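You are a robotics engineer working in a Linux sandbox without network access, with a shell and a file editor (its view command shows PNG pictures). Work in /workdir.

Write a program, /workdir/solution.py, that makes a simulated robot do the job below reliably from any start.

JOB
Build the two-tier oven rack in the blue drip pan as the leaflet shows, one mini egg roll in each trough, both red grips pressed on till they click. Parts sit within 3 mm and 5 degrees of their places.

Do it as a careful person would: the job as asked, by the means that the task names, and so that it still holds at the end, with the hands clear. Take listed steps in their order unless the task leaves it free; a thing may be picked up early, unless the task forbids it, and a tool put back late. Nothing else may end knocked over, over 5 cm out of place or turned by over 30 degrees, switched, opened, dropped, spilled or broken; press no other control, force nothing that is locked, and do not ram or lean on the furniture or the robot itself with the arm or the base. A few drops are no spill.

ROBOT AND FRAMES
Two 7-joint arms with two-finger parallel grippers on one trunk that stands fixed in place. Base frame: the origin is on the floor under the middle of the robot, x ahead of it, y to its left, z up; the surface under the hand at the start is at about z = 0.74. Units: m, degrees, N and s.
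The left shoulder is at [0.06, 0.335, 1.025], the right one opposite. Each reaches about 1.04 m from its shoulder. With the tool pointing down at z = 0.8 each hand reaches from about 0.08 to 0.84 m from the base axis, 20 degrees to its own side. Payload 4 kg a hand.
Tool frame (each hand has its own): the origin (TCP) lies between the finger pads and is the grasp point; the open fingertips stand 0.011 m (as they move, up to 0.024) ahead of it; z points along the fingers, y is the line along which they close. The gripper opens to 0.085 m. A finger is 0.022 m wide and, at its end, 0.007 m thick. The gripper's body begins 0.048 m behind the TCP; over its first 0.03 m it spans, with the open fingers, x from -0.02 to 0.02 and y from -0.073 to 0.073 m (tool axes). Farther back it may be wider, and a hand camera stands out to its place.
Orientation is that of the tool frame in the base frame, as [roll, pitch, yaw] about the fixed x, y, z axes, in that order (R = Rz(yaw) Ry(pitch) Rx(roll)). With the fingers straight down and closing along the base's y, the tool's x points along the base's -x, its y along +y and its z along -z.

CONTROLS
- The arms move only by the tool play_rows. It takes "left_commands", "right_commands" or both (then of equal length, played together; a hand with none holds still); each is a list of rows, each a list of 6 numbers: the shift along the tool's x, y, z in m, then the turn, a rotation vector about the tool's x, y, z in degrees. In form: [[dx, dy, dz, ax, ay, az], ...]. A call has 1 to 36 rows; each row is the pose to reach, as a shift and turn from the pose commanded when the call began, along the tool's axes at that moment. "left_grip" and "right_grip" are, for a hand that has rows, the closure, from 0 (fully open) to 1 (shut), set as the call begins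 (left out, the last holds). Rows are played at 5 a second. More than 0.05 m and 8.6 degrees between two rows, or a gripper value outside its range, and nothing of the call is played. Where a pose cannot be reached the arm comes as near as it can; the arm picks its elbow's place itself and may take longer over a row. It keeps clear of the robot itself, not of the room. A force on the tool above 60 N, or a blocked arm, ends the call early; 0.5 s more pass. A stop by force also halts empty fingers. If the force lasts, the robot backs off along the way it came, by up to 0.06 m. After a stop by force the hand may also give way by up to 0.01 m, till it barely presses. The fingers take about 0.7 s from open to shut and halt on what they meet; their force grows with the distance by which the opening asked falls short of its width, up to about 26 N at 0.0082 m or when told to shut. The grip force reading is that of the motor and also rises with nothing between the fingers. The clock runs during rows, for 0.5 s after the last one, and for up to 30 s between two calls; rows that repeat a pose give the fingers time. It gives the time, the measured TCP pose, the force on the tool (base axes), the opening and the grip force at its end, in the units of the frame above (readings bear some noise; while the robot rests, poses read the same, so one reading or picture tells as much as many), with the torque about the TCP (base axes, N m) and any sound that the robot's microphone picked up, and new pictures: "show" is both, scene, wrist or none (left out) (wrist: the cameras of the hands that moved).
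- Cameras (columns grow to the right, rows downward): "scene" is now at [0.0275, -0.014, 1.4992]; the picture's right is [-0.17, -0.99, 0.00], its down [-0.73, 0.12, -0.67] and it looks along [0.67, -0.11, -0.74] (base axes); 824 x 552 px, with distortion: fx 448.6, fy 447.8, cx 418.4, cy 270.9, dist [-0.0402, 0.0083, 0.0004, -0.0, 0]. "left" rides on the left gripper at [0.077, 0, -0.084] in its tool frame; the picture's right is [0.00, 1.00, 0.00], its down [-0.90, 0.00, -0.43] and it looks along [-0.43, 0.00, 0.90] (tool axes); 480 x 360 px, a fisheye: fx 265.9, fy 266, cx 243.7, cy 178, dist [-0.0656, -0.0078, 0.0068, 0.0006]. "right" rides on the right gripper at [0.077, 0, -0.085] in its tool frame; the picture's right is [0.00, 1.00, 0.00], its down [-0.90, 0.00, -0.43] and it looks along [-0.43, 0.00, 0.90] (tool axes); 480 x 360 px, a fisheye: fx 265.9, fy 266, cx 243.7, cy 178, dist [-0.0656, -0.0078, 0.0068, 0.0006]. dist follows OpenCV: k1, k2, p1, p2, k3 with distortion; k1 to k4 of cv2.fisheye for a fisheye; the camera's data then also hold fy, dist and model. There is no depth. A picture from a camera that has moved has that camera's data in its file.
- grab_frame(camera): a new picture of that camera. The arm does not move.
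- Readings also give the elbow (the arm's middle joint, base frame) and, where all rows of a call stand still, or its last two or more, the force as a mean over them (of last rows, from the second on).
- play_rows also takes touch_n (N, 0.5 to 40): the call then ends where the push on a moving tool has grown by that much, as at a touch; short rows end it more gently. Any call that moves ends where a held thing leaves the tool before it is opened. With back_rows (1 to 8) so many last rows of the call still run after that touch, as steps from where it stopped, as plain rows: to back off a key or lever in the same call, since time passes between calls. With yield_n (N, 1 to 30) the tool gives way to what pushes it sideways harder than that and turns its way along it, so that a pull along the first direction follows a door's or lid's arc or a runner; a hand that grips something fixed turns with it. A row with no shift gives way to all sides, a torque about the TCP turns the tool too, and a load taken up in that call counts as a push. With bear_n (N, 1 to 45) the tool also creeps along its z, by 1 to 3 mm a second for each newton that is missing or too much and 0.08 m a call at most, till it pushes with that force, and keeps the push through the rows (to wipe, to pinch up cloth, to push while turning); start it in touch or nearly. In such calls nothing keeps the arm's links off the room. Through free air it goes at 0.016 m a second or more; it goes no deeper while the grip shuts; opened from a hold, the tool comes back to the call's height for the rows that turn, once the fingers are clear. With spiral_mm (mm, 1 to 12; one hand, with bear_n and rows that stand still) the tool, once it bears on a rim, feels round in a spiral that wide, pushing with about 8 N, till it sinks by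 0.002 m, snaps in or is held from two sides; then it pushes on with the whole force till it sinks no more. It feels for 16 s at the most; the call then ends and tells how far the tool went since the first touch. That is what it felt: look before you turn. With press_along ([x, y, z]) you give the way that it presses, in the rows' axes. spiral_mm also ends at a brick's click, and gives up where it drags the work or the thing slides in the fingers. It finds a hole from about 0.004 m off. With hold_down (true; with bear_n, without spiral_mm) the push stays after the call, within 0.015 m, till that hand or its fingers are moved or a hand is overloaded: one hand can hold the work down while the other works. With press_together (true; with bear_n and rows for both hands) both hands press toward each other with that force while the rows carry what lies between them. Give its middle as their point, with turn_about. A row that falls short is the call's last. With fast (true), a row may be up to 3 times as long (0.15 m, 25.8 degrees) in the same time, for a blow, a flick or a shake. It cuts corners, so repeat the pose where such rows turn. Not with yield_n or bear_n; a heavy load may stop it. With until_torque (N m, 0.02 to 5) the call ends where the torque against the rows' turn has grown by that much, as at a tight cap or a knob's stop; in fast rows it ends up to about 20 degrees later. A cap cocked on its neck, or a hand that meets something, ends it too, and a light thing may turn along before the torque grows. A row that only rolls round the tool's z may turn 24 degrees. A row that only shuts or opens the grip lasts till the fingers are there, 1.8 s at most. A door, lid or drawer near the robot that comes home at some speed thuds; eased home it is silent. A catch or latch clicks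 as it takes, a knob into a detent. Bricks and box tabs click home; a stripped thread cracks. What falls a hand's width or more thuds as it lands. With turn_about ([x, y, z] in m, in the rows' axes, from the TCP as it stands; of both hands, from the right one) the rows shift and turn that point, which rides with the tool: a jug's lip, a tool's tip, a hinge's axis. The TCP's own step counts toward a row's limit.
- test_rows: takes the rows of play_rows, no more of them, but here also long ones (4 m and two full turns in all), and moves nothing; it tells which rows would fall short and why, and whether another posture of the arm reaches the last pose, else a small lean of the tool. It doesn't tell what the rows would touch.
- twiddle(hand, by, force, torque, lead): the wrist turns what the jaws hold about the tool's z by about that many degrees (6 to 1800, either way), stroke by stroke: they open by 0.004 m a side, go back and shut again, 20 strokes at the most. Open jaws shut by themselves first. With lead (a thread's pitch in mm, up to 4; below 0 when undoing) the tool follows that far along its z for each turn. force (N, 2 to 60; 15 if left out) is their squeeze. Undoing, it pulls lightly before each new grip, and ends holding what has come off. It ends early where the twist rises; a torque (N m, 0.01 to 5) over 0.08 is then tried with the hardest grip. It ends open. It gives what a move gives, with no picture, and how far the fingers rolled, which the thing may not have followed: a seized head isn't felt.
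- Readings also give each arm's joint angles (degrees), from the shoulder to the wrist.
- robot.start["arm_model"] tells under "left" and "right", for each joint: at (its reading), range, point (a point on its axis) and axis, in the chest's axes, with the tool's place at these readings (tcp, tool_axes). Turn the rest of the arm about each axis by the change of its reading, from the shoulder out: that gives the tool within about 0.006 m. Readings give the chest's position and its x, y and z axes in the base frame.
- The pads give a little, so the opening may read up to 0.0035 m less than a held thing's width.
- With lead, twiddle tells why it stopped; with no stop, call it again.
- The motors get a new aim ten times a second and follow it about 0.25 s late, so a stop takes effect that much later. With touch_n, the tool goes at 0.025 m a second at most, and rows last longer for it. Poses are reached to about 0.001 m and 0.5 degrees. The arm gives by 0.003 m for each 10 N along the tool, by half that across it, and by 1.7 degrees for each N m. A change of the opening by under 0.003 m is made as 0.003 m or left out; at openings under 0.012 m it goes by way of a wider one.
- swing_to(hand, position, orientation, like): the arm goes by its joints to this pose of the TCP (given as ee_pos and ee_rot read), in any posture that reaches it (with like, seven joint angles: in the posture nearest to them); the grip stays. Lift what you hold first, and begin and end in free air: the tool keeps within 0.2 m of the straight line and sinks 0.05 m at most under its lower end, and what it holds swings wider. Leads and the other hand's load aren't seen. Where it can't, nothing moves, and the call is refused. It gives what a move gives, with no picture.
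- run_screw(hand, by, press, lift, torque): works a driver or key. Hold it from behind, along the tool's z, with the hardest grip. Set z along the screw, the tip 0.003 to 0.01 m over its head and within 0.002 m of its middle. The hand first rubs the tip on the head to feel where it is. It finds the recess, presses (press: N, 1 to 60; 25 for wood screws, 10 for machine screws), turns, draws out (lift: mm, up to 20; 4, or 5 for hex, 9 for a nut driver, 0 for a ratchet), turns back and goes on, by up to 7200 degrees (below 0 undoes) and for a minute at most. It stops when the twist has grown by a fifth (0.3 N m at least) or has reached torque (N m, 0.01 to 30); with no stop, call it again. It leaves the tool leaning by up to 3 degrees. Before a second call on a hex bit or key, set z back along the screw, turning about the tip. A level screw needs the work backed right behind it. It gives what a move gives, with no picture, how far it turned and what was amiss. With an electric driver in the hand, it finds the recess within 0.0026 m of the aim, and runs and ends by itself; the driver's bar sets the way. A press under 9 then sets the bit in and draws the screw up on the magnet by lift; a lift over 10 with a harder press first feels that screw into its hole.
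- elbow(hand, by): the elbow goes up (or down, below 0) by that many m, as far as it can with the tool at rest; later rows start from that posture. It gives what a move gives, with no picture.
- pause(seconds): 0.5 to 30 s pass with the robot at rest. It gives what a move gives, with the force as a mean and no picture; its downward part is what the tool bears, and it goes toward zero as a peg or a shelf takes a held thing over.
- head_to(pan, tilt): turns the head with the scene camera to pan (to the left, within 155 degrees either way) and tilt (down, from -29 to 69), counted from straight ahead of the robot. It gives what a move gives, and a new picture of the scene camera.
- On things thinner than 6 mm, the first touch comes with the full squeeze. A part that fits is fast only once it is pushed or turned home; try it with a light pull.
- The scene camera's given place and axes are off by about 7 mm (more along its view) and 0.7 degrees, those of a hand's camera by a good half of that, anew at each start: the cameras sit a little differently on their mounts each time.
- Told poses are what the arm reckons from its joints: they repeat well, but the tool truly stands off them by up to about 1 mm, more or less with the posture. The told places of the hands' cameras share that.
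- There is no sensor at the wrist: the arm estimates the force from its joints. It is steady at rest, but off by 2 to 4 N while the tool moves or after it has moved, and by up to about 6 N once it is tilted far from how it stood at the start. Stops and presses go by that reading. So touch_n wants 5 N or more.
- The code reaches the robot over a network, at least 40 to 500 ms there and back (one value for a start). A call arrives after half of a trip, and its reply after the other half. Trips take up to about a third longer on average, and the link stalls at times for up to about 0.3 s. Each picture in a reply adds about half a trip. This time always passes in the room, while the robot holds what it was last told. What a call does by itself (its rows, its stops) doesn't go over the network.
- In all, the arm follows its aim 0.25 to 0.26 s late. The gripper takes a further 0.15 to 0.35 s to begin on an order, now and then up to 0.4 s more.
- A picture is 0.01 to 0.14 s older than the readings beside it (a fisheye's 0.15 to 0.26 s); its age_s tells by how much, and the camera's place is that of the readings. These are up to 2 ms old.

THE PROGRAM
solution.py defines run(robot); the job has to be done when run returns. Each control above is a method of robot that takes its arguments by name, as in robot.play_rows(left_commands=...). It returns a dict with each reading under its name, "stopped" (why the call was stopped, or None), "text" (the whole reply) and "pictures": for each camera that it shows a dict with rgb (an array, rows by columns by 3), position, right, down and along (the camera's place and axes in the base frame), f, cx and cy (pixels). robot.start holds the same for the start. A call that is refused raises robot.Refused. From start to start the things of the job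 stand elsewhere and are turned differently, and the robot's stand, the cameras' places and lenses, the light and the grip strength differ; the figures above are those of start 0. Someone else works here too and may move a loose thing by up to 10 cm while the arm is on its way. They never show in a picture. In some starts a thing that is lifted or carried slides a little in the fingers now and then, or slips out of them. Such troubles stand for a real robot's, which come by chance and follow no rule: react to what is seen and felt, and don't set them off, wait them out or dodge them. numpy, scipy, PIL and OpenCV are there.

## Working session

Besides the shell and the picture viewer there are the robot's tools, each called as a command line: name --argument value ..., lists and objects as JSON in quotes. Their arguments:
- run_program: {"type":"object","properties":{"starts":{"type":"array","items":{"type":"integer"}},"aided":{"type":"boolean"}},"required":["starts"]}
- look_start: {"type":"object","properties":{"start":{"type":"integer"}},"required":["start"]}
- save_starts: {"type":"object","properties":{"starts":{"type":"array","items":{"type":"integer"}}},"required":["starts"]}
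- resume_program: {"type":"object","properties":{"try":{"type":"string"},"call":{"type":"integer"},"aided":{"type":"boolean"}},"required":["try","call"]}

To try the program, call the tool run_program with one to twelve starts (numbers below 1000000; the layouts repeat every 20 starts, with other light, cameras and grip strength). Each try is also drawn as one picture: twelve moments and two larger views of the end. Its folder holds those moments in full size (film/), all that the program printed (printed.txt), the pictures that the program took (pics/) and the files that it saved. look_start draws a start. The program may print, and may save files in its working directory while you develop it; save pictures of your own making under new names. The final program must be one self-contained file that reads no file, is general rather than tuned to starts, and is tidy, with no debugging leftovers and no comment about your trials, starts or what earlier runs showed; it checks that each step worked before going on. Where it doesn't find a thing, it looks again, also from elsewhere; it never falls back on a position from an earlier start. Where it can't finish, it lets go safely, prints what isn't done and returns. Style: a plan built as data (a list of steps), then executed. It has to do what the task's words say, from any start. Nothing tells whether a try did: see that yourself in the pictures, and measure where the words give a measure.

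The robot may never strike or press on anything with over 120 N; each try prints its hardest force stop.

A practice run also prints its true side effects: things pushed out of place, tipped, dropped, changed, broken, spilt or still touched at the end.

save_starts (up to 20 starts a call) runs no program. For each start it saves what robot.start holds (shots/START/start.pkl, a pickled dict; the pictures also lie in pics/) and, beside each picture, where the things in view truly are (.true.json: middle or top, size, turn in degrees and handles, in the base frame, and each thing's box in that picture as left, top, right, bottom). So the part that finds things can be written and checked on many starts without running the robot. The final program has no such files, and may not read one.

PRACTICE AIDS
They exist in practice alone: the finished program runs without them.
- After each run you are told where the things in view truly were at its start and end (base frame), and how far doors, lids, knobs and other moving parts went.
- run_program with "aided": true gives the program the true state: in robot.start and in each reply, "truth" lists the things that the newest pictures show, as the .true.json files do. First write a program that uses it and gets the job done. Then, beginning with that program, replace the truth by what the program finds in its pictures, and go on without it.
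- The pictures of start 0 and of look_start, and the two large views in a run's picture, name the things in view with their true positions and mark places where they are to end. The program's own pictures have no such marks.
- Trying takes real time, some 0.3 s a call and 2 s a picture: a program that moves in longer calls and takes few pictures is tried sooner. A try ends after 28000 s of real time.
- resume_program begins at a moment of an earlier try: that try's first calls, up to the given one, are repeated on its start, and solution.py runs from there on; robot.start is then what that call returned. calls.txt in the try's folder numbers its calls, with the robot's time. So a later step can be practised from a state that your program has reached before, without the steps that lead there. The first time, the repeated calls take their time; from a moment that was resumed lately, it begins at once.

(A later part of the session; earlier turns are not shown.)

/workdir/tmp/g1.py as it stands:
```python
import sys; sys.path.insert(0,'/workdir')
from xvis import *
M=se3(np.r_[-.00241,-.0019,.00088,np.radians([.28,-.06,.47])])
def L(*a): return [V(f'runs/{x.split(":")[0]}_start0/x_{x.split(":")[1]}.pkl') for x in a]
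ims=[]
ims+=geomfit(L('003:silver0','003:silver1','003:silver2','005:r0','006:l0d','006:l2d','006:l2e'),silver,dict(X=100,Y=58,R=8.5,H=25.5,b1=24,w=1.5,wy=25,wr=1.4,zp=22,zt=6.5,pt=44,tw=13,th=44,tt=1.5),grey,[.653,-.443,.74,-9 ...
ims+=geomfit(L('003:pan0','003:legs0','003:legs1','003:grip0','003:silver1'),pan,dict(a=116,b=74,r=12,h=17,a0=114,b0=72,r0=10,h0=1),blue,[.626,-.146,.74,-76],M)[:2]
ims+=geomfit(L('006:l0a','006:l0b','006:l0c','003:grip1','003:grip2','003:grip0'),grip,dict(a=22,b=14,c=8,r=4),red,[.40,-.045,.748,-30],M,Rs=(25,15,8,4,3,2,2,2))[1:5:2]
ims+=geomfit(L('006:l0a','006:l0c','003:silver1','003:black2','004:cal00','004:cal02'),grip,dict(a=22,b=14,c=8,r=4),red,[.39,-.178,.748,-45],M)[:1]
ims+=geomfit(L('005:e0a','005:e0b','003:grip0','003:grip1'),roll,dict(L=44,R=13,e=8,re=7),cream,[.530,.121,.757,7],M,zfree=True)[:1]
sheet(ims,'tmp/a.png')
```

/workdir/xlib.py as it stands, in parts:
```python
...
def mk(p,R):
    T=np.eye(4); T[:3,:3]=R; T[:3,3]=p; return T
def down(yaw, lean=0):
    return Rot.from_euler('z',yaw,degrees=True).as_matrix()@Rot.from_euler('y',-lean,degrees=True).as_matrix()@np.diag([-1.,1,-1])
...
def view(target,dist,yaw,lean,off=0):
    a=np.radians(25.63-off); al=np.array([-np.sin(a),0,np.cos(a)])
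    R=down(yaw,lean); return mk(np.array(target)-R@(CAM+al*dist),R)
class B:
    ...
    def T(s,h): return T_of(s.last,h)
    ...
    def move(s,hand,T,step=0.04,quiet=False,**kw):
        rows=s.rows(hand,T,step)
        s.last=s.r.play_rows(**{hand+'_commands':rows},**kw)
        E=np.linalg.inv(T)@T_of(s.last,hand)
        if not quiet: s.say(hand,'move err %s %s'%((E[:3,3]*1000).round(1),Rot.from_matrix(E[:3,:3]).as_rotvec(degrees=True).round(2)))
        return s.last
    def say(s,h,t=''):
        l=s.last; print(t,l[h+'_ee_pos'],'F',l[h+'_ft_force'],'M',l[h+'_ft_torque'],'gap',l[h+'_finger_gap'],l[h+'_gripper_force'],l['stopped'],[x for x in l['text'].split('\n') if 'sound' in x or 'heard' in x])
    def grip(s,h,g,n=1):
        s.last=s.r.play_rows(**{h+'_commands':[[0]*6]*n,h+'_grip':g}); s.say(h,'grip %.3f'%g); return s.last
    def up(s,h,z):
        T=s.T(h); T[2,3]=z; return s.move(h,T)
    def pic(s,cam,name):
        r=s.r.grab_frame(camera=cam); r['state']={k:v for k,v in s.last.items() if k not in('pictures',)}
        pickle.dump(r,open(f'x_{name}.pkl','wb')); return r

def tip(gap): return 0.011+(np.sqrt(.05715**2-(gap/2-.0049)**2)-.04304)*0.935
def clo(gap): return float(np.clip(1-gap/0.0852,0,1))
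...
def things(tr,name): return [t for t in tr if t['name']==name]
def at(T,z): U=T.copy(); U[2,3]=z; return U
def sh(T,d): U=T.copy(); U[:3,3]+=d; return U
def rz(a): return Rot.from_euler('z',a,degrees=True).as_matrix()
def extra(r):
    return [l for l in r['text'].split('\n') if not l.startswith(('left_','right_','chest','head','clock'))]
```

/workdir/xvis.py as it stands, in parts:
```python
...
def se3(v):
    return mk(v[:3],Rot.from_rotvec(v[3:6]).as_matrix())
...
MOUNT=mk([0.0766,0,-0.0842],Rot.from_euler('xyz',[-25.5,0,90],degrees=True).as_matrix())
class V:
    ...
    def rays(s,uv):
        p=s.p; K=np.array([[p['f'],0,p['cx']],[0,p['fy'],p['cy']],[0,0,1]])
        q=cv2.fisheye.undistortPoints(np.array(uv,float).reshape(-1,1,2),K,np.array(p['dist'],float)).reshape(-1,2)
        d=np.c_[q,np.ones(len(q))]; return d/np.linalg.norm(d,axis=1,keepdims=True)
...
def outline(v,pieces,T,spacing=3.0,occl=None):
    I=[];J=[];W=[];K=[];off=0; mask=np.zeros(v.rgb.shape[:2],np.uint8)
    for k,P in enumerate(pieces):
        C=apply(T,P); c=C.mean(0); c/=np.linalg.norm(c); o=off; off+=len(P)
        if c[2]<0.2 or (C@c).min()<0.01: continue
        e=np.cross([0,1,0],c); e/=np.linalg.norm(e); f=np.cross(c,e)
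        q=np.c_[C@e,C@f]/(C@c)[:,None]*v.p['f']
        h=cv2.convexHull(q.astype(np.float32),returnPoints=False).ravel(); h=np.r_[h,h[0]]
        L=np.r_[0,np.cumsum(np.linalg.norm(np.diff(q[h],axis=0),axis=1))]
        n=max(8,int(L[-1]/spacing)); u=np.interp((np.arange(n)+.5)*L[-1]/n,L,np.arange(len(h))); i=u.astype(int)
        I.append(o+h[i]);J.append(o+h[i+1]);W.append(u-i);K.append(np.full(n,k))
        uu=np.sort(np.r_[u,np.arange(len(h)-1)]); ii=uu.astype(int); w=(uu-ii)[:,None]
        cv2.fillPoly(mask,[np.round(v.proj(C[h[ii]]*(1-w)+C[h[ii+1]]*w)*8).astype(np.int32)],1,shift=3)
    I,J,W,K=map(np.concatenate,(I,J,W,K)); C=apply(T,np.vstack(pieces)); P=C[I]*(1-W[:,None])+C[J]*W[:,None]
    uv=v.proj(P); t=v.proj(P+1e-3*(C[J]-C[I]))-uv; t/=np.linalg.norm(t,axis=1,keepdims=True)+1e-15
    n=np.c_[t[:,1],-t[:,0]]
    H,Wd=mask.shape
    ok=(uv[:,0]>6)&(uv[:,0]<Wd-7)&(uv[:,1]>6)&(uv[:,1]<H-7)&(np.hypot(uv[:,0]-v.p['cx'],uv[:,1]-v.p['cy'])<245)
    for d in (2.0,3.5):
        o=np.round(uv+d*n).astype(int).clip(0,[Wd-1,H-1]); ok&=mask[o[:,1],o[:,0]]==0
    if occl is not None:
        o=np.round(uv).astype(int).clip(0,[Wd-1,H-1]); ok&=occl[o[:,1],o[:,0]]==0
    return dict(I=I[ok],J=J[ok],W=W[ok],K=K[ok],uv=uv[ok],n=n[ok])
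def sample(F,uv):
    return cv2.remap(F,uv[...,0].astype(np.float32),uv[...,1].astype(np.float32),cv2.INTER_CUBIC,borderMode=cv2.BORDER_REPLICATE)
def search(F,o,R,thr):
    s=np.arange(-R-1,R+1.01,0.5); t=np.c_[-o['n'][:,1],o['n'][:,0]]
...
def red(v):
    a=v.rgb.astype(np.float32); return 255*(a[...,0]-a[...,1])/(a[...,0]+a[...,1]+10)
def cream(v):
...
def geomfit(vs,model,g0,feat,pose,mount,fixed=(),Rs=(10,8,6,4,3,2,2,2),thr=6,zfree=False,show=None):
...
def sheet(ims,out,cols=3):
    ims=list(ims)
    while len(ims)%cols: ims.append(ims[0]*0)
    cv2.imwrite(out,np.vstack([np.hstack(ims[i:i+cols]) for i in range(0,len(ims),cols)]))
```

View /workdir/tmp/a.png

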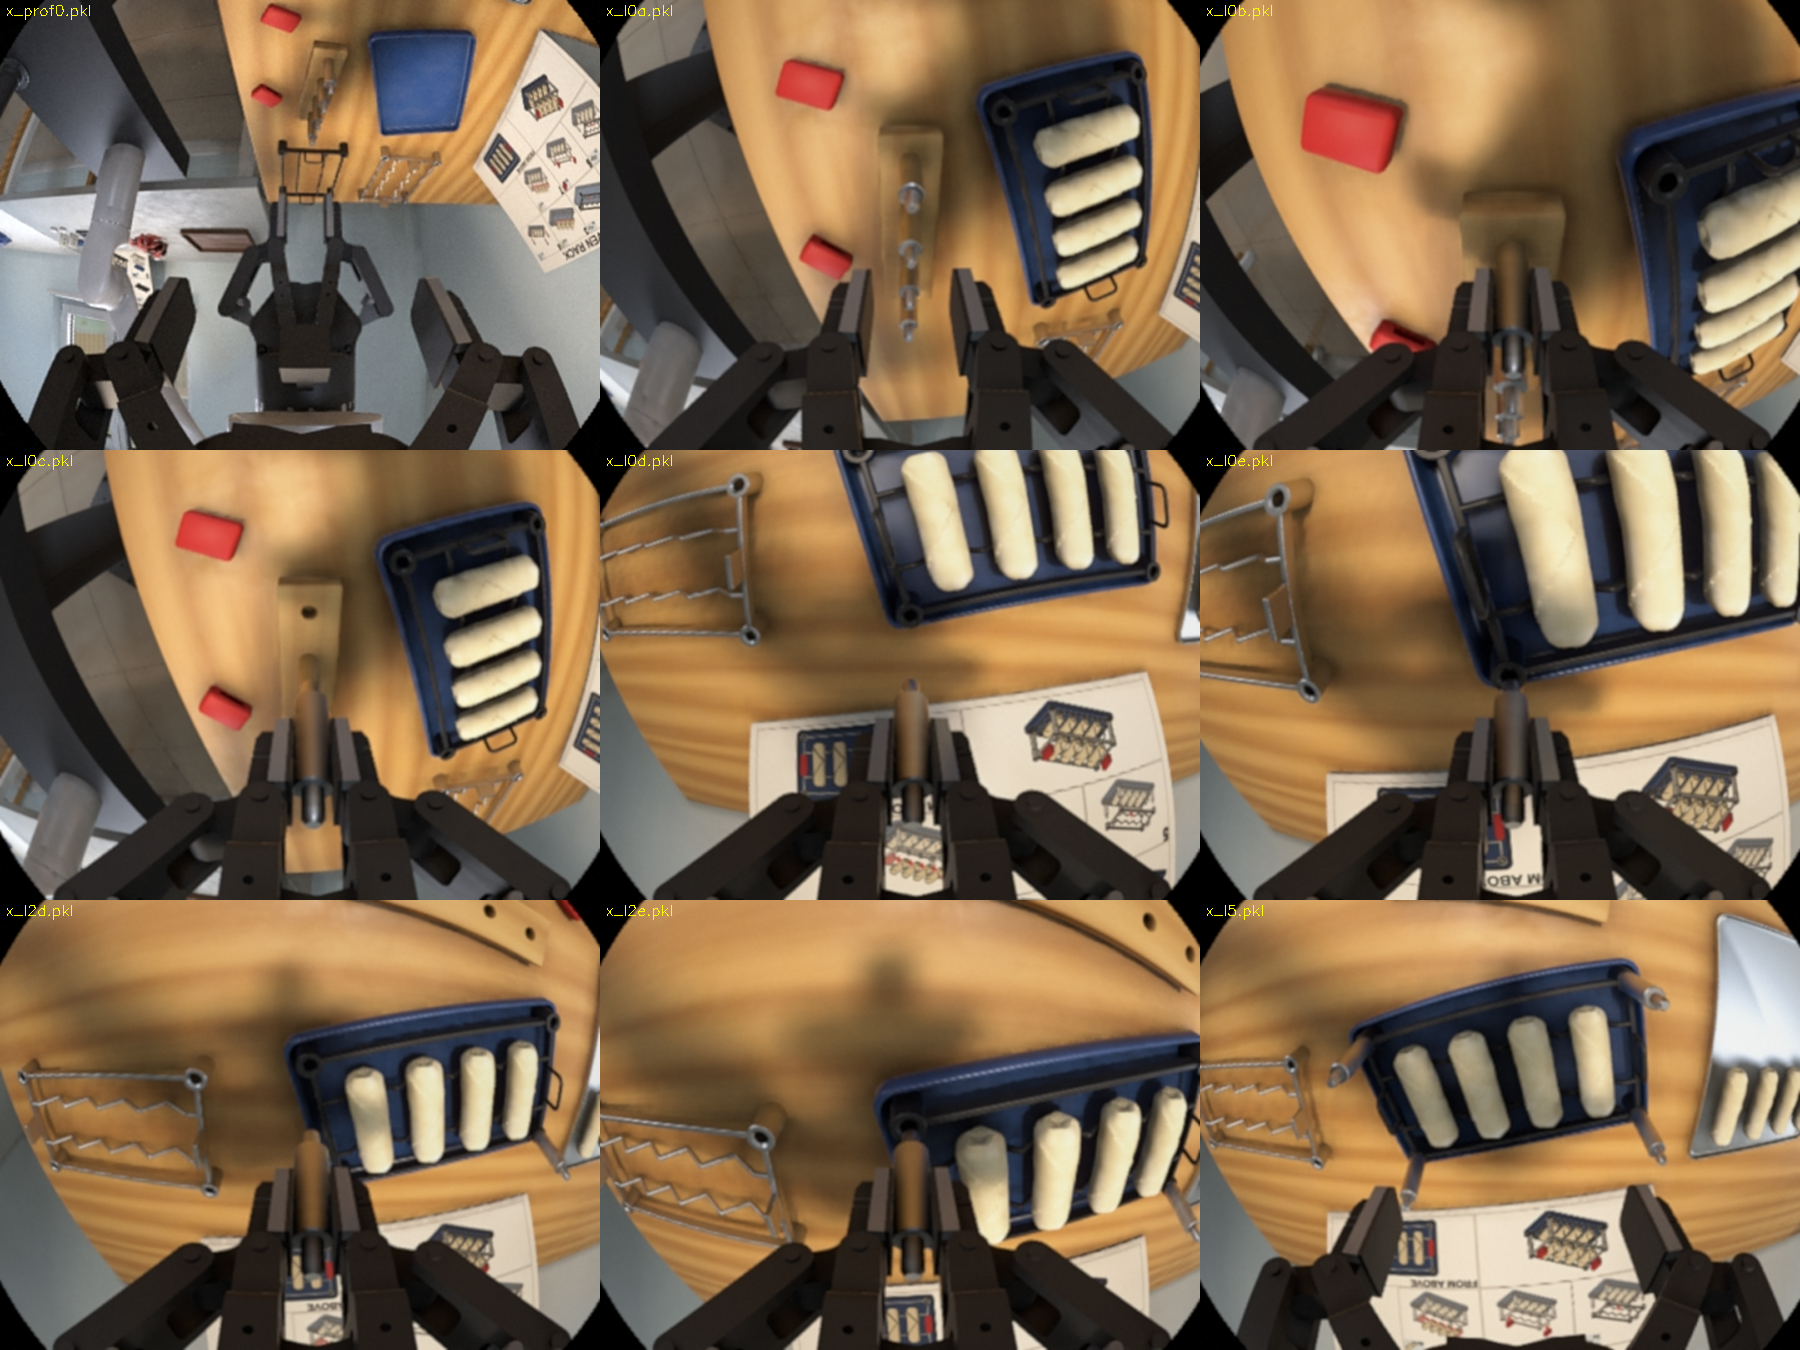

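```bash
cd /workdir; sed -i "s/'006:l0a','006:l0c','003:silver1','003:black2','004:cal00','004:cal02'/'006:l0a','006:l0c','003:black2','004:cal00','003:legs1'/; s/\[.40,-.045,.748,-30\]/[.403,-.05,.748,-30]/; s/Rs=(25,15,8,4,3,2,2,2)/Rs=(15,10,8,6,4,3,2,2)/" tmp/g1.py; sed -i 's/return 255\*(a\[...,0\]-a\[...,1\])\/(a\[...,0\]+a\[...,1\]+10)/return 255*(a[...,0]+a[...,2]-2*a[...,1])\/(a[...,0]+a[...,1]+10)/' xvis.py; python3 tmp/g1.py
```

```text
pose [ 652.42 -443.66  740.  ] -95.43 dil 0.55 {'X': 99.77, 'Y': 57.86, 'R': 8.9, 'H': 25.32, 'b1': 22.79, 'w': 1.67, 'wy': 25.02, 'wr': 1.09, 'zp': 22.67, 'zt': 7.34, 'pt': 44.03, 'tw': 11.75, 'th': 42.78, 'tt': 1.79}
  mad [0.46 0.5  0.47 0.34 0.38 0.33 0.33]
pose [ 626.14 -146.39  740.  ] -76.46 dil -0.04 {'a': 115.63, 'b': 74.0, 'r': 12.49, 'h': 16.99, 'a0': 119.07, 'b0': 71.61, 'r0': 15.59, 'h0': 2.08}
  mad [0.22 0.28 0.23 0.27 0.24]
pose [407.64 -49.05 748.  ] -30.84 dil 0.0 {'a': 20.48, 'b': 14.01, 'c': 3.21, 'r': 0.36}
  mad [0.47 1.05 0.87 0.64 0.7  1.69]Traceback (most recent call last):
  File "/workdir/tmp/g1.py", line 9, in <module>
    ims+=geomfit(L('006:l0a','006:l0c','003:black2','004:cal00','003:legs1'),grip,dict(a=22,b=14,c=8,r=4),red,[.39,-.178,.748,-45],M)[:1]
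         ~~~~~~~^^^^^^^^^^^^^^^^^^^^^^^^^^^^^^^^^^^^^^^^^^^^^^^^^^^^^^^^^^^^^^^^^^^^^^^^^^^^^^^^^^^^^^^^^^^^^^^^^^^^^^^^^^^^^^^^^^^^^
  File "/workdir/xvis.py", line 142, in geomfit
    os_=[search(F,outline(v,pcs,T,occl=fmask(v)),R,thr) for v,F,T in zip(vs,Fs,Ts)]
         ~~~~~~^^^^^^^^^^^^^^^^^^^^^^^^^^^^^^^^^^^^^^^^
  File "/workdir/xvis.py", line 63, in search
    pr=sum(sample(F,(o['uv']+k*t)[:,None]+s[None,:,None]*o['n'][:,None]) for k in(-1,0,1))/3
       ~~~^^^^^^^^^^^^^^^^^^^^^^^^^^^^^^^^^^^^^^^^^^^^^^^^^^^^^^^^^^^^^^^^^^^^^^^^^^^^^^^^
  File "/workdir/xvis.py", line 63, in <genexpr>
    pr=sum(sample(F,(o['uv']+k*t)[:,None]+s[None,:,None]*o['n'][:,None]) for k in(-1,0,1))/3
           ~~~~~~^^^^^^^^^^^^^^^^^^^^^^^^^^^^^^^^^^^^^^^^^^^^^^^^^^^^^^^
  File "/workdir/xvis.py", line 60, in sample
    return cv2.remap(F,uv[...,0].astype(np.float32),uv[...,1].astype(np.float32),cv2.INTER_CUBIC,borderMode=cv2.BORDER_REPLICATE)
           ~~~~~~~~~^^^^^^^^^^^^^^^^^^^^^^^^^^^^^^^^^^^^^^^^^^^^^^^^^^^^^^^^^^^^^^^^^^^^^^^^^^^^^^^^^^^^^^^^^^^^^^^^^^^^^^^^^^^^^
cv2.error: OpenCV(4.12.0) /io/opencv/modules/imgproc/src/imgwarp.cpp:1703: error: (-215:Assertion failed) !_map1.empty() in function 'remap'
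```

View /workdir/tmp/a.png

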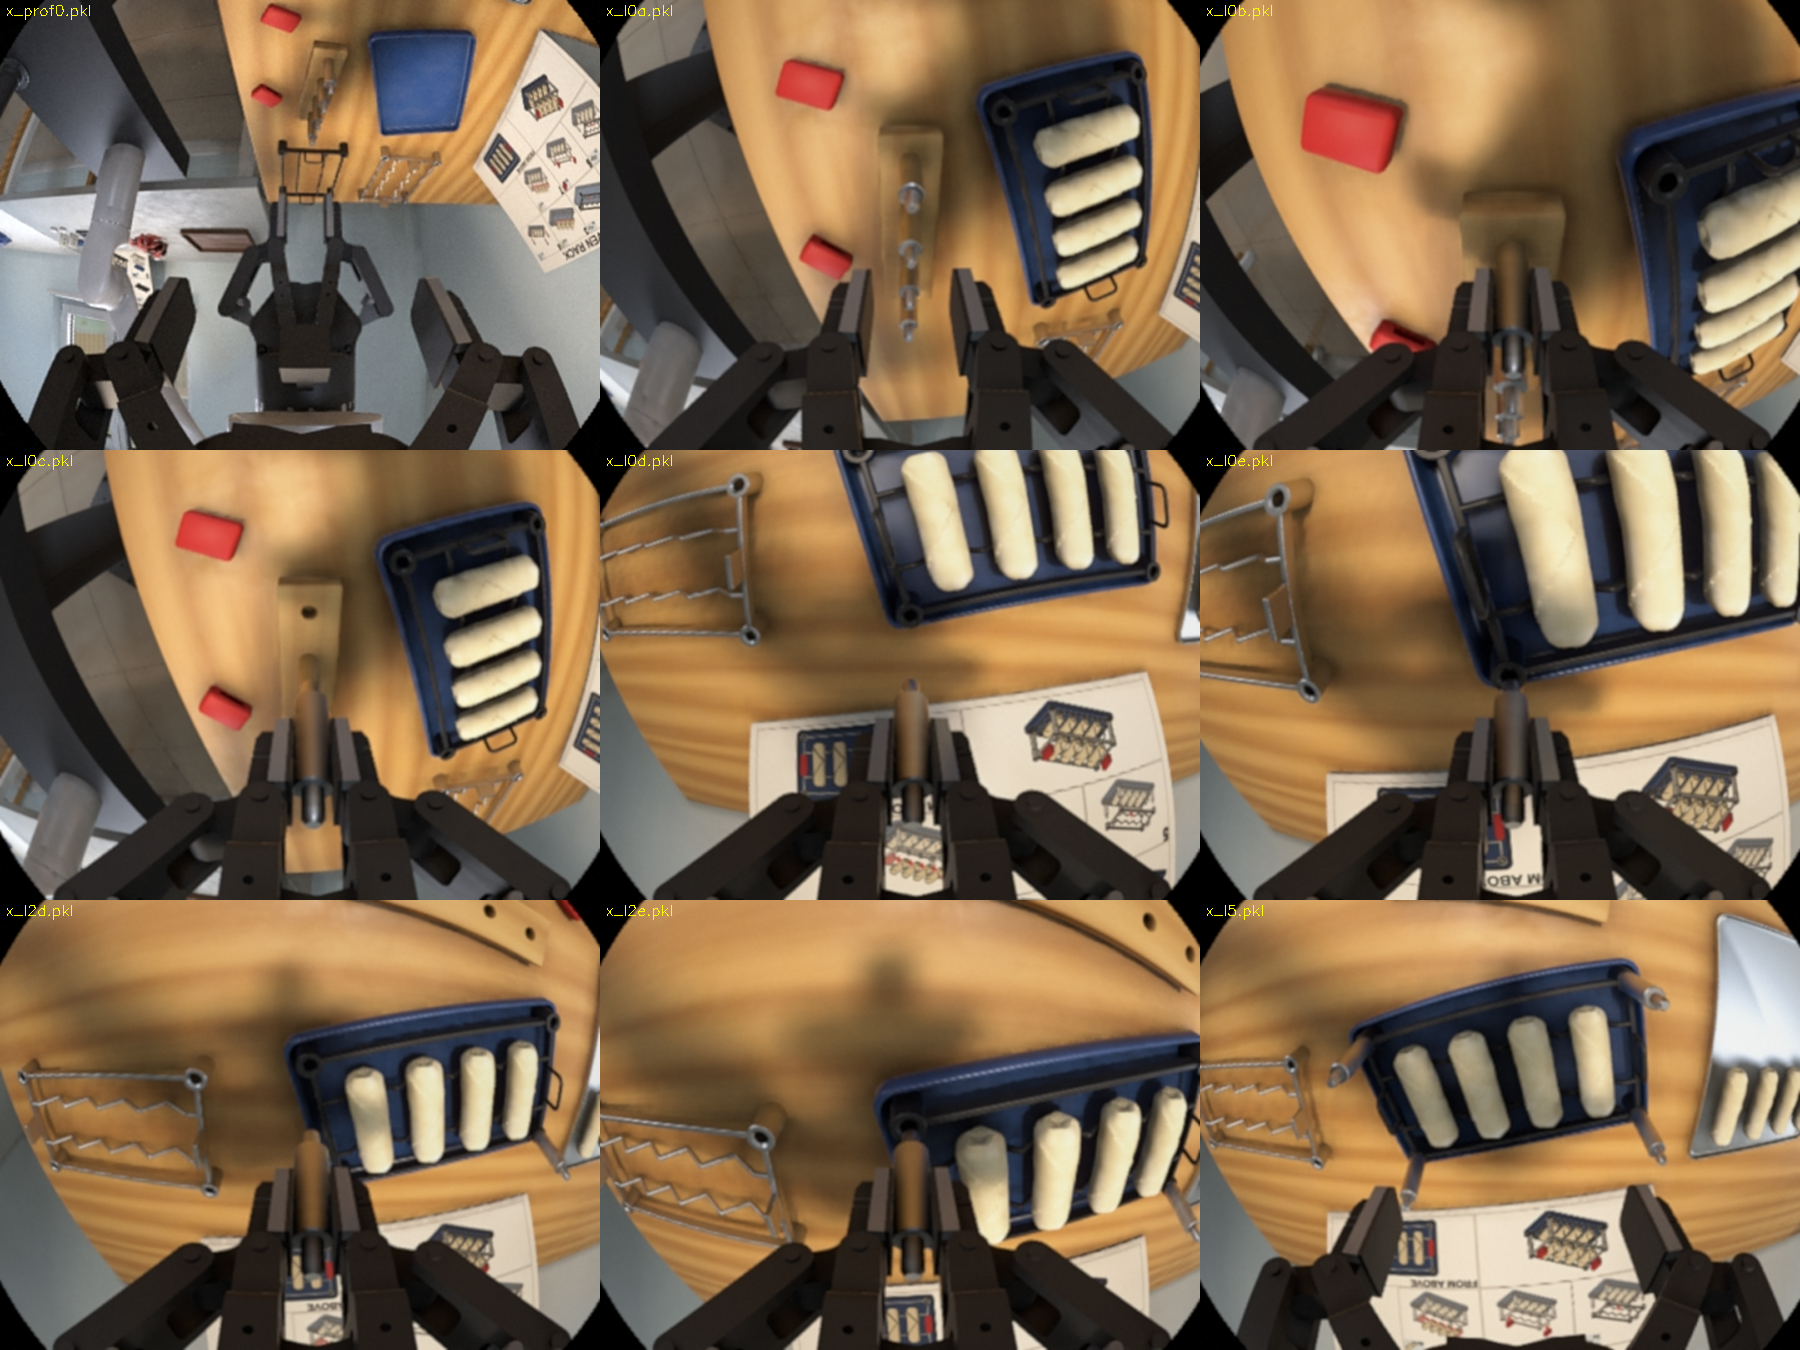

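```bash
cd /workdir; python3 - <<'E'
s=open('xvis.py').read()
s=s.replace("def sample(F,uv):\n","def sample(F,uv):\n    if uv.size==0: return np.zeros(uv.shape[:-1],np.float32)\n")
s=s.replace("    I,J,W,K=map(","    if not I: return dict(I=np.zeros(0,int),J=np.zeros(0,int),W=np.zeros(0),K=np.zeros(0,int),uv=np.zeros((0,2)),n=np.zeros((0,2)))\n    I,J,W,K=map(")
s+='''
def blobs(v,M,z):
    m=(red(v)>70).astype(np.uint8); n,lab,st,c=cv2.connectedComponentsWithStats(m); out=[]
    C=v.tool@MOUNT@M
    for k in range(1,n):
        if st[k,4]<100: continue
        d=v.rays(np.argwhere(lab==k)[:,::-1])@C[:3,:3].T; P=C[:3,3]+d*((z-C[2,3])/d[:,2])[:,None]
        out.append(cv2.minAreaRect((P[:,:2]*1000).astype(np.float32)))
    return out
'''
open('xvis.py','w').write(s)
E
cat > tmp/g1.py <<'E'
import sys; sys.path.insert(0,'/workdir')
from xvis import *
M=se3(np.r_[-.00241,-.0019,.00088,np.radians([.28,-.06,.47])])
def L(*a): return [V(f'runs/{x.split(":")[0]}_start0/x_{x.split(":")[1]}.pkl') for x in a]
ims=[]
for v in L('006:l0a','006:l0c'): print(blobs(v,M,.75))
b=blobs(L('006:l0a')[0],M,.75)[0]; a=b[2]+(90 if b[1][0]<b[1][1] else 0)
ims+=geomfit(L('006:l0a','006:l0b','006:l0c','003:grip1','003:grip2','003:grip0'),grip,dict(a=22,b=14,c=8,r=4),red,[b[0][0]/1e3,b[0][1]/1e3,.748,a],M,Rs=(10,8,6,4,3,2,2,2))[1:5:2]
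ims+=geomfit(L('006:l0a','006:l0c','003:black2','004:cal00','003:legs1'),grip,dict(a=22,b=14,c=8,r=4),red,[.39,-.178,.748,-45],M)[:1]
ims+=geomfit(L('005:e0a','005:e0b','003:grip0','003:grip1'),roll,dict(L=44,R=13,e=8,re=7),cream,[.530,.121,.757,7],M,zfree=True)[:1]
sheet(ims,'tmp/a.png',2)
E
python3 tmp/g1.py
```

```text
[((421.5786437988281, -27.759944915771484), (28.682384490966797, 43.903076171875), 59.89474868774414), ((391.2700500488281, -177.43502807617188), (34.618614196777344, 43.97940444946289), 43.984466552734375)]
[((421.28179931640625, -27.803314208984375), (28.777320861816406, 43.90639877319336), 59.19403839111328), ((391.01251220703125, -177.91148376464844), (34.80781936645508, 43.96759033203125), 44.04460144042969)]
pose [420.87 -27.47 748.  ] 149.15 dil -0.11 {'a': 21.51, 'b': 13.68, 'c': 7.9, 'r': 3.86}
  mad [0.56 0.34 0.45 0.27 0.33 0.82]
pose [ 390.32 -178.75  748.  ] -45.69 dil -0.02 {'a': 21.11, 'b': 12.94, 'c': 7.59, 'r': 3.88}
  mad [0.29 0.31 0.43 0.74  nan]
pose [530.24 119.41 757.4 ] 6.18 dil -0.0 {'L': 43.47, 'R': 13.44, 'e': 7.91, 're': 7.73}
  mad [0.35 0.34 0.42 0.43]
numpy/_core/fromnumeric.py:3860: RuntimeWarning: Mean of empty slice.
  return _methods._mean(a, axis=axis, dtype=dtype,
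numpy/_core/_methods.py:144: RuntimeWarning: invalid value encountered in scalar divide
  ret = ret.dtype.type(ret / rcount)
```

```bash
cd /workdir; cat > solution.py <<'E'
import sys; sys.path.insert(0,'/workdir')
from xlib import *
def run(robot):
    b=B(robot); h='right'
    show=lambda r,n,c=None: print(n,[(t['centre'],t['yaw'],t['tilt'],t['foot_top_z']) for t in things(r['truth'],n) if c is None or np.linalg.norm(np.array(t['centre'])[:2]-c[:2])<.02])
    b.last=robot.pause(seconds=.5)
    G=mk([.6525,-.4435,0.748+tip(.053)],down(-95.4))
    b.move(h,at(G,0.92),right_grip=clo(.064),quiet=True); b.move(h,at(G,0.86),quiet=True); b.pic(h,'s0')
    b.move(h,G,0.02); b.grip(h,1); b.pic(h,'s1')
    b.up(h,0.92); b.pic(h,'s2')
    py=-76.3
    P=mk([.625,-.144,G[2,3]+.076],down(py))
    b.move(h,at(P,0.92),quiet=True); b.pic(h,'s3')
    b.move(h,sh(P,[0,0,0.02]),0.02); b.pic(h,'s4'); print('goal',P[:3,3])
    b.move(h,sh(P,[0,0,-0.006]),0.002,touch_n=10); 
    b.grip(h,clo(.064)); b.up(h,0.93); r=b.pic(h,'s5'); show(r,'silver upper rack'); show(r,'black lower rack'); show(r,'rack leg')
    b.move(h,view([.625,-.144,.84],0.22,0,0,10),right_grip=0); b.pic(h,'s6')
    # grip 1
    c=np.array([.3903,-.1785,.748]); u=rz(44.5)@[1,0,0]
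    G=mk(c+u*.004+[0,0,.003],down(-135.5,-55)); G[:3,3]-=G[:3,2]*tip(.044)
    b.move(h,mk([.39,-.18,.95],down(-135.5,-20)),right_grip=clo(.056)); b.move(h,at(G,0.85)); b.pic(h,'g0'); print(b.last['right_joint angles'])
    b.move(h,G,0.02); b.pic(h,'g1'); b.grip(h,1); 
    O=mk(c,np.c_[[0,0,1],np.cross(-u,[0,0,1]),-u]); H=np.linalg.inv(b.T(h))@O
    b.up(h,0.95); r=b.pic(h,'g2'); show(r,'red grip')
    b.move(h,mk([.45,-.25,.97],down(-200,0))); print(b.last['right_joint angles'])
    b.move(h,mk([.45,-.25,.97],down(py+180,35))); print(b.last['right_joint angles'])
    sv=things(b.pic(h,'g3')['truth'],'silver upper rack'); print(sv)
    t=np.array([.625,-.144,.816+.024+.014])+rz(py)@[.1,0,0]
    P=mk(t,rz(py))@np.linalg.inv(H); print(Rot.from_matrix(P[:3,:3]).as_euler('xyz',degrees=True),b.last['right_ee_rot'],'goal',P[:3,3])
    b.move(h,sh(P,[0,0,.06])); b.pic(h,'g4'); print(b.last['right_joint angles'])
    b.move(h,sh(P,[0,0,.025]),.01); r=b.pic(h,'g5'); show(r,'red grip')
    b.move(h,sh(P,[0,0,-.005]),.002,touch_n=6); print(extra(b.last)); r=b.pic(h,'g6'); show(r,'red grip'); show(r,'silver upper rack')
E
tail -1 runs/006_start0/calls.txt
```

```text
116 202.8 s grab_frame
```

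resume_program --try "006_start0" --call 116 --aided true

```text
start 0: the program ran to its end; ended at 259 s after 36 calls; force stops 0; side effects: none; picture: runs/007_start0/film.png
truly, at the start (base frame, m): blue drip pan middle [0.626, -0.146, 0.749], turned -76.0 degrees; black lower rack middle [0.457, -0.426, 0.763], turned -94.0 degrees; silver upper rack middle [0.653, -0.443, 0.762], turned -95.0 degrees; rack leg middle [0.479, -0.093, 0.783], turned -99.0 degrees; rack leg middle [0.473, -0.132, 0.783], turned -99.0 degrees; rack leg middle [0.466, -0.172, 0.783], turned -99.0 degrees; rack leg middle [0.459, -0.211, 0.783], turned -99.0 degrees; mini egg roll middle [0.518, 0.224, 0.757], turned 7.0 degrees; mini egg roll middle [0.524, 0.172, 0.757], turned 7.0 degrees; mini egg roll middle [0.53, 0.121, 0.757], turned 7.0 degrees; mini egg roll middle [0.536, 0.069, 0.757], turned 7.0 degrees; mini egg roll middle [0.637, 0.238, 0.757], turned 7.0 degrees; mini egg roll middle [0.643, 0.186, 0.757], turned 7.0 degrees; mini egg roll middle [0.649, 0.134, 0.757], turned 7.0 degrees; mini egg roll middle [0.655, 0.083, 0.757], turned 7.0 degrees; red grip middle [0.39, -0.178, 0.748], turned 45.0 degrees
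truly, at the end (base frame, m): blue drip pan middle [0.626, -0.146, 0.749], turned -76.0 degrees; black lower rack middle [0.625, -0.144, 0.767], turned -76.0 degrees; silver upper rack middle [0.625, -0.144, 0.838], turned -76.0 degrees; rack leg middle [0.705, -0.227, 0.793], turned -1.0 degrees; rack leg middle [0.658, -0.033, 0.793], turned -1.0 degrees; rack leg middle [0.592, -0.255, 0.793], turned 0.0 degrees; rack leg middle [0.545, -0.061, 0.793], turned -1.0 degrees; mini egg roll middle [0.611, -0.08, 0.769], turned 14.0 degrees; mini egg roll middle [0.621, -0.123, 0.769], turned 14.0 degrees; mini egg roll middle [0.631, -0.166, 0.769], turned 14.0 degrees; mini egg roll middle [0.641, -0.208, 0.769], turned 14.0 degrees; mini egg roll middle [0.637, 0.238, 0.757], turned 7.0 degrees; mini egg roll middle [0.643, 0.186, 0.757], turned 7.0 degrees; mini egg roll middle [0.649, 0.134, 0.757], turned 7.0 degrees; mini egg roll middle [0.655, 0.083, 0.757], turned 7.0 degrees; red grip middle [0.39, -0.178, 0.748], turned 45.0 degrees
-1.0, 0, [0.756, 0.83]), ([0.592, -0.255, 0.793], 0.0, 0, [0.756, 0.83]), ([0.545, -0.061, 0.793], -1.0, 0, [0.756, 0.83])]
move err [ 0.3  0.1 -0.1] [-0.   0.1 -0. ] [0.6424, -0.1439, 0.967] F [-0.5, -1.1, -0.6] M [0.27, 0.07, -0.01] gap 0.0852 0.0 None []
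move err [-0.1  0.4  0.2] [-0.17  0.1  -0.09] [0.3903, -0.1803, 0.9498] F [0.0, -0.7, -0.6] M [0.3, 0.08, 0.06] gap 0.0564 0.0 None []
move err [ 47.6   1.3 -25.1] [ -0.07 -18.8    0.07] [0.3862, -0.1844, 0.9034] F [-1.4, -0.4, 1.5] M [0.05, 0.08, 0.07] gap 0.0564 0.0 None []
[-48.8, 22.5, -67.1, 145.2, -14.5, -6.0, 48.4]
move err [118.5   1.5 -72.8] [ -0.07 -18.8    0.07] [0.3875, -0.1834, 0.9023] F [-0.1, -1.0, 1.8] M [0.09, 0.24, 0.15] gap 0.0564 0.0 None []
grip 1.000 [0.3874, -0.1835, 0.9024] F [-1.8, 0.2, 0.7] M [0.0, -0.01, -0.03] gap 0.0 17.4 None []
move err [-0.6  0.  -0.2] [-0.06  0.    0.08] [0.387, -0.1839, 0.9498] F [0.6, -2.1, -0.8] M [0.36, 0.1, 0.17] gap 0.0 17.6 None []
red grip [([0.39, -0.178, 0.748], 45.0, 90, [0.74, 0.756])]
move err [0.6 0.5 0. ] [ 0.2 -0.1  0.1] [0.4504, -0.2507, 0.97] F [-0.1, -0.1, -0.8] M [0.05, -0.03, 0.07] gap 0.0 17.5 None []
[-12.1, 19.7, -30.9, 100.6, 11.0, 62.7, -42.4]
move err [-0.3 -0.6  0.7] [-0.13  0.1   0.25] [0.4504, -0.2493, 0.9696] F [-0.7, -0.6, 0.1] M [0.15, -0.08, -0.11] gap 0.0 17.7 None []
[-29.2, 28.4, -25.0, 98.3, -22.5, 69.6, -60.4]
[{'name': 'silver upper rack', 'centre': [0.625, -0.144, 0.838], 'size': [0.218, 0.134, 0.044], 'yaw': -76.0, 'tilt': 0, 'foot_top_z': [0.816, 0.86]}]
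[-179.49084063   53.89892297  -75.88860626] [179.7, 34.9, -76.6] goal [ 0.68376164 -0.39152531  0.85957297]
move err [-9.7 12.4  7.4] [-0.02  1.2  -0.25] [0.6689, -0.3831, 0.923] F [-0.5, -0.1, 2.0] M [-0.19, 0.06, -0.15] gap 0.0 17.8 None []
[-25.7, 80.4, -31.3, 9.2, -17.1, 117.8, -68.2]
move err [-29.4  10.3  -8.5] [ 0.38  0.7  -0.24] [0.6711, -0.3839, 0.9133] F [-0.1, -1.4, 0.7] M [0.1, 0.14, -0.05] gap 0.0 17.6 None []
red grip [([0.39, -0.178, 0.748], 45.0, 90, [0.74, 0.756])]
move err [-37.5   8.2 -17.3] [ 0.38  0.8  -0.24] [0.6737, -0.3856, 0.895] F [0.1, -2.1, 2.8] M [-0.08, 0.07, 0.0] gap 0.0 17.4 None []
['right hand out of reach, approached as far as the arm can: row 11 (row 11: joint 6 at its end (1 is at the shoulder); short by 0.003 m and 0.0 degrees)', "right joints allow a turn about the tool's z of: [100.0, -240.0]"]
red grip [([0.39, -0.178, 0.748], 45.0, 90, [0.74, 0.756])]
silver upper rack [([0.625, -0.144, 0.838], -76.0, 0, [0.816, 0.86])]
```

```bash
cd /workdir; head -14 runs/007_start0/printed.txt | cut -c1-260; sed -n '126,138p' runs/007_start0/calls.txt; cat > solution.py <<'E'
import sys; sys.path.insert(0,'/workdir')
from xlib import *
def run(robot):
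    b=B(robot); h='right'
    show=lambda r,n,c=None: print(n,[(t['centre'],t['yaw'],t['tilt'],t['foot_top_z']) for t in things(r['truth'],n) if c is None or np.linalg.norm(np.array(t['centre'])[:2]-c[:2])<.02])
    b.last=robot.pause(seconds=.5); py=-76.3
    G=mk([.3903,-.1785,.743+tip(.044)],down(-135.5))
    b.move(h,at(G,.95),right_grip=clo(.056),quiet=True); b.move(h,at(G,.81),quiet=True); b.pic(h,'g0')
    b.move(h,G,.02); b.grip(h,1); b.up(h,.80); b.pic(h,'g1')
    S=mk([.43,-.40,G[2,3]],down(-90)); b.move(h,at(S,.8),quiet=True); b.move(h,sh(S,[0,0,.001]),.01); b.grip(h,clo(.056)); b.up(h,.81); r=b.pic(h,'g2'); show(r,'red grip')
    c=np.array([.43,-.40,.748]); u=np.array([0,1.,0])
    G=mk(c+u*.003+[0,0,.003],down(-90,-52)); G[:3,3]-=G[:3,2]*tip(.044)
    b.move(h,at(G,.83)); b.pic(h,'g3'); print(b.last['right_joint angles'])
    b.move(h,G,.02); b.pic(h,'g4'); b.grip(h,1)
    O=mk(c,np.c_[[0,0,1],np.cross(-u,[0,0,1]),-u]); H=np.linalg.inv(b.T(h))@O
    b.up(h,.80)
    P=mk([.43,-.40,.754],rz(90))@np.linalg.inv(H)
    b.move(h,sh(P,[0,0,.03])); b.pic(h,'g5'); print(b.last['right_joint angles'])
    b.move(h,sh(P,[0,0,-.002]),.003,touch_n=5); b.grip(h,clo(.056)); b.up(h,.83); r=b.pic(h,'g6'); show(r,'red grip')
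    G=mk([.43,-.40,.748+tip(.016)],down(-180))
    b.move(h,at(G,.83),right_grip=clo(.03)); r=b.pic(h,'g7'); show(r,'red grip')
    b.move(h,G,.02); b.grip(h,1); b.up(h,.94); r=b.pic(h,'g8'); show(r,'red grip')
    t=np.array([.625,-.144,.816+.024+.008+tip(.016)])+rz(py)@[.1,0,0]
    P=mk(t,down(py-90)); print('goal',t)
    b.move(h,at(P,.94)); b.pic(h,'g9')
    b.move(h,sh(P,[0,0,.026]),.01); r=b.pic(h,'g10'); show(r,'red grip')
    b.move(h,sh(P,[0,0,-.005]),.002,touch_n=6); print(extra(b.last)); r=b.pic(h,'g11'); show(r,'red grip'); show(r,'silver upper rack')
    for f in (10,15,20,25):
        b.last=robot.play_rows(right_commands=[[0]*6]*10,bear_n=f); b.say(h,f); print(extra(b.last))
    r=b.pic(h,'g12'); show(r,'red grip'); show(r,'silver upper rack')
    b.grip(h,clo(.03)); b.up(h,.94); r=b.pic(h,'g13'); show(r,'red grip'); show(r,'silver upper rack')
E
```

```text
move err [ 0.3 -0.   0. ] [ 0.1 -0.1  0. ] [0.6525, -0.4432, 0.7682] F [0.0, -0.6, -1.4] M [0.04, 0.13, 0.1] gap 0.0644 0.0 None []
grip 1.000 [0.6526, -0.4432, 0.7683] F [-1.2, -1.4, 1.1] M [0.27, -0.12, 0.03] gap 0.054 26.1 None []
move err [-0.4 -0.3 -0.2] [-0.3  0.1 -0. ] [0.6523, -0.4436, 0.9202] F [-1.1, -2.4, -2.8] M [0.49, -0.13, 0.11] gap 0.054 25.7 None []
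move err [-0.7  0.2  1.3] [0.2 0.  0. ] [0.6254, -0.1446, 0.8629] F [-0.6, -1.1, -0.7] M [0.29, -0.17, 0.15] gap 0.054 25.2 None []
goal [ 0.625      -0.144       0.84422928]
move err [-0.1  0.3 -5.9] [0.1 0.  0. ] [0.6253, -0.144, 0.8441] F [-1.4, -0.2, 1.4] M [0.0, -0.19, 0.19] gap 0.054 26.2 stopped in row 14 (right hand): the force on the tool changed by as much as was asked; the commanded pose now lies on the row's line, as fa
grip 0.249 [0.6253, -0.144, 0.8441] F [-0.9, 0.0, 1.1] M [0.02, -0.2, 0.19] gap 0.0644 0.0 None []
move err [-0.1  0.4 -0.2] [-0.  0. -0.] [0.6257, -0.144, 0.9302] F [-0.8, -0.5, 0.2] M [0.02, -0.09, 0.04] gap 0.0644 0.0 None []
silver upper rack [([0.625, -0.144, 0.838], -76.0, 0, [0.816, 0.86])]
black lower rack [([0.625, -0.144, 0.767], -76.0, 0, [0.744, 0.791])]
rack leg [([0.705, -0.227, 0.793], -1.0, 0, [0.756, 0.83]), ([0.658, -0.033, 0.793], -1.0, 0, [0.756, 0.83]), ([0.592, -0.255, 0.793], 0.0, 0, [0.756, 0.83]), ([0.545, -0.061, 0.793], -1.0, 0, [0.756, 0.83])]
move err [ 0.3  0.1 -0.1] [-0.   0.1 -0. ] [0.6424, -0.1439, 0.967] F [-0.5, -1.1, -0.6] M [0.27, 0.07, -0.01] gap 0.0852 0.0 None []
move err [-0.1  0.4  0.2] [-0.17  0.1  -0.09] [0.3903, -0.1803, 0.9498] F [0.0, -0.7, -0.6] M [0.3, 0.08, 0.06] gap 0.0564 0.0 None []
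move err [ 47.6   1.3 -25.1] [ -0.07 -18.8    0.07] [0.3862, -0.1844, 0.9034] F [-1.4, -0.4, 1.5] M [0.05, 0.08, 0.07] gap 0.0564 0.0 None []
126 219.1 s play_rows
127 219.4 s grab_frame
128 221.1 s play_rows
129 221.4 s grab_frame
130 225.5 s play_rows
131 226.8 s play_rows
132 228.4 s play_rows
133 228.7 s grab_frame
134 231.9 s play_rows
135 232.2 s grab_frame
136 236.9 s play_rows
137 238.5 s play_rows
138 238.8 s grab_frame
```

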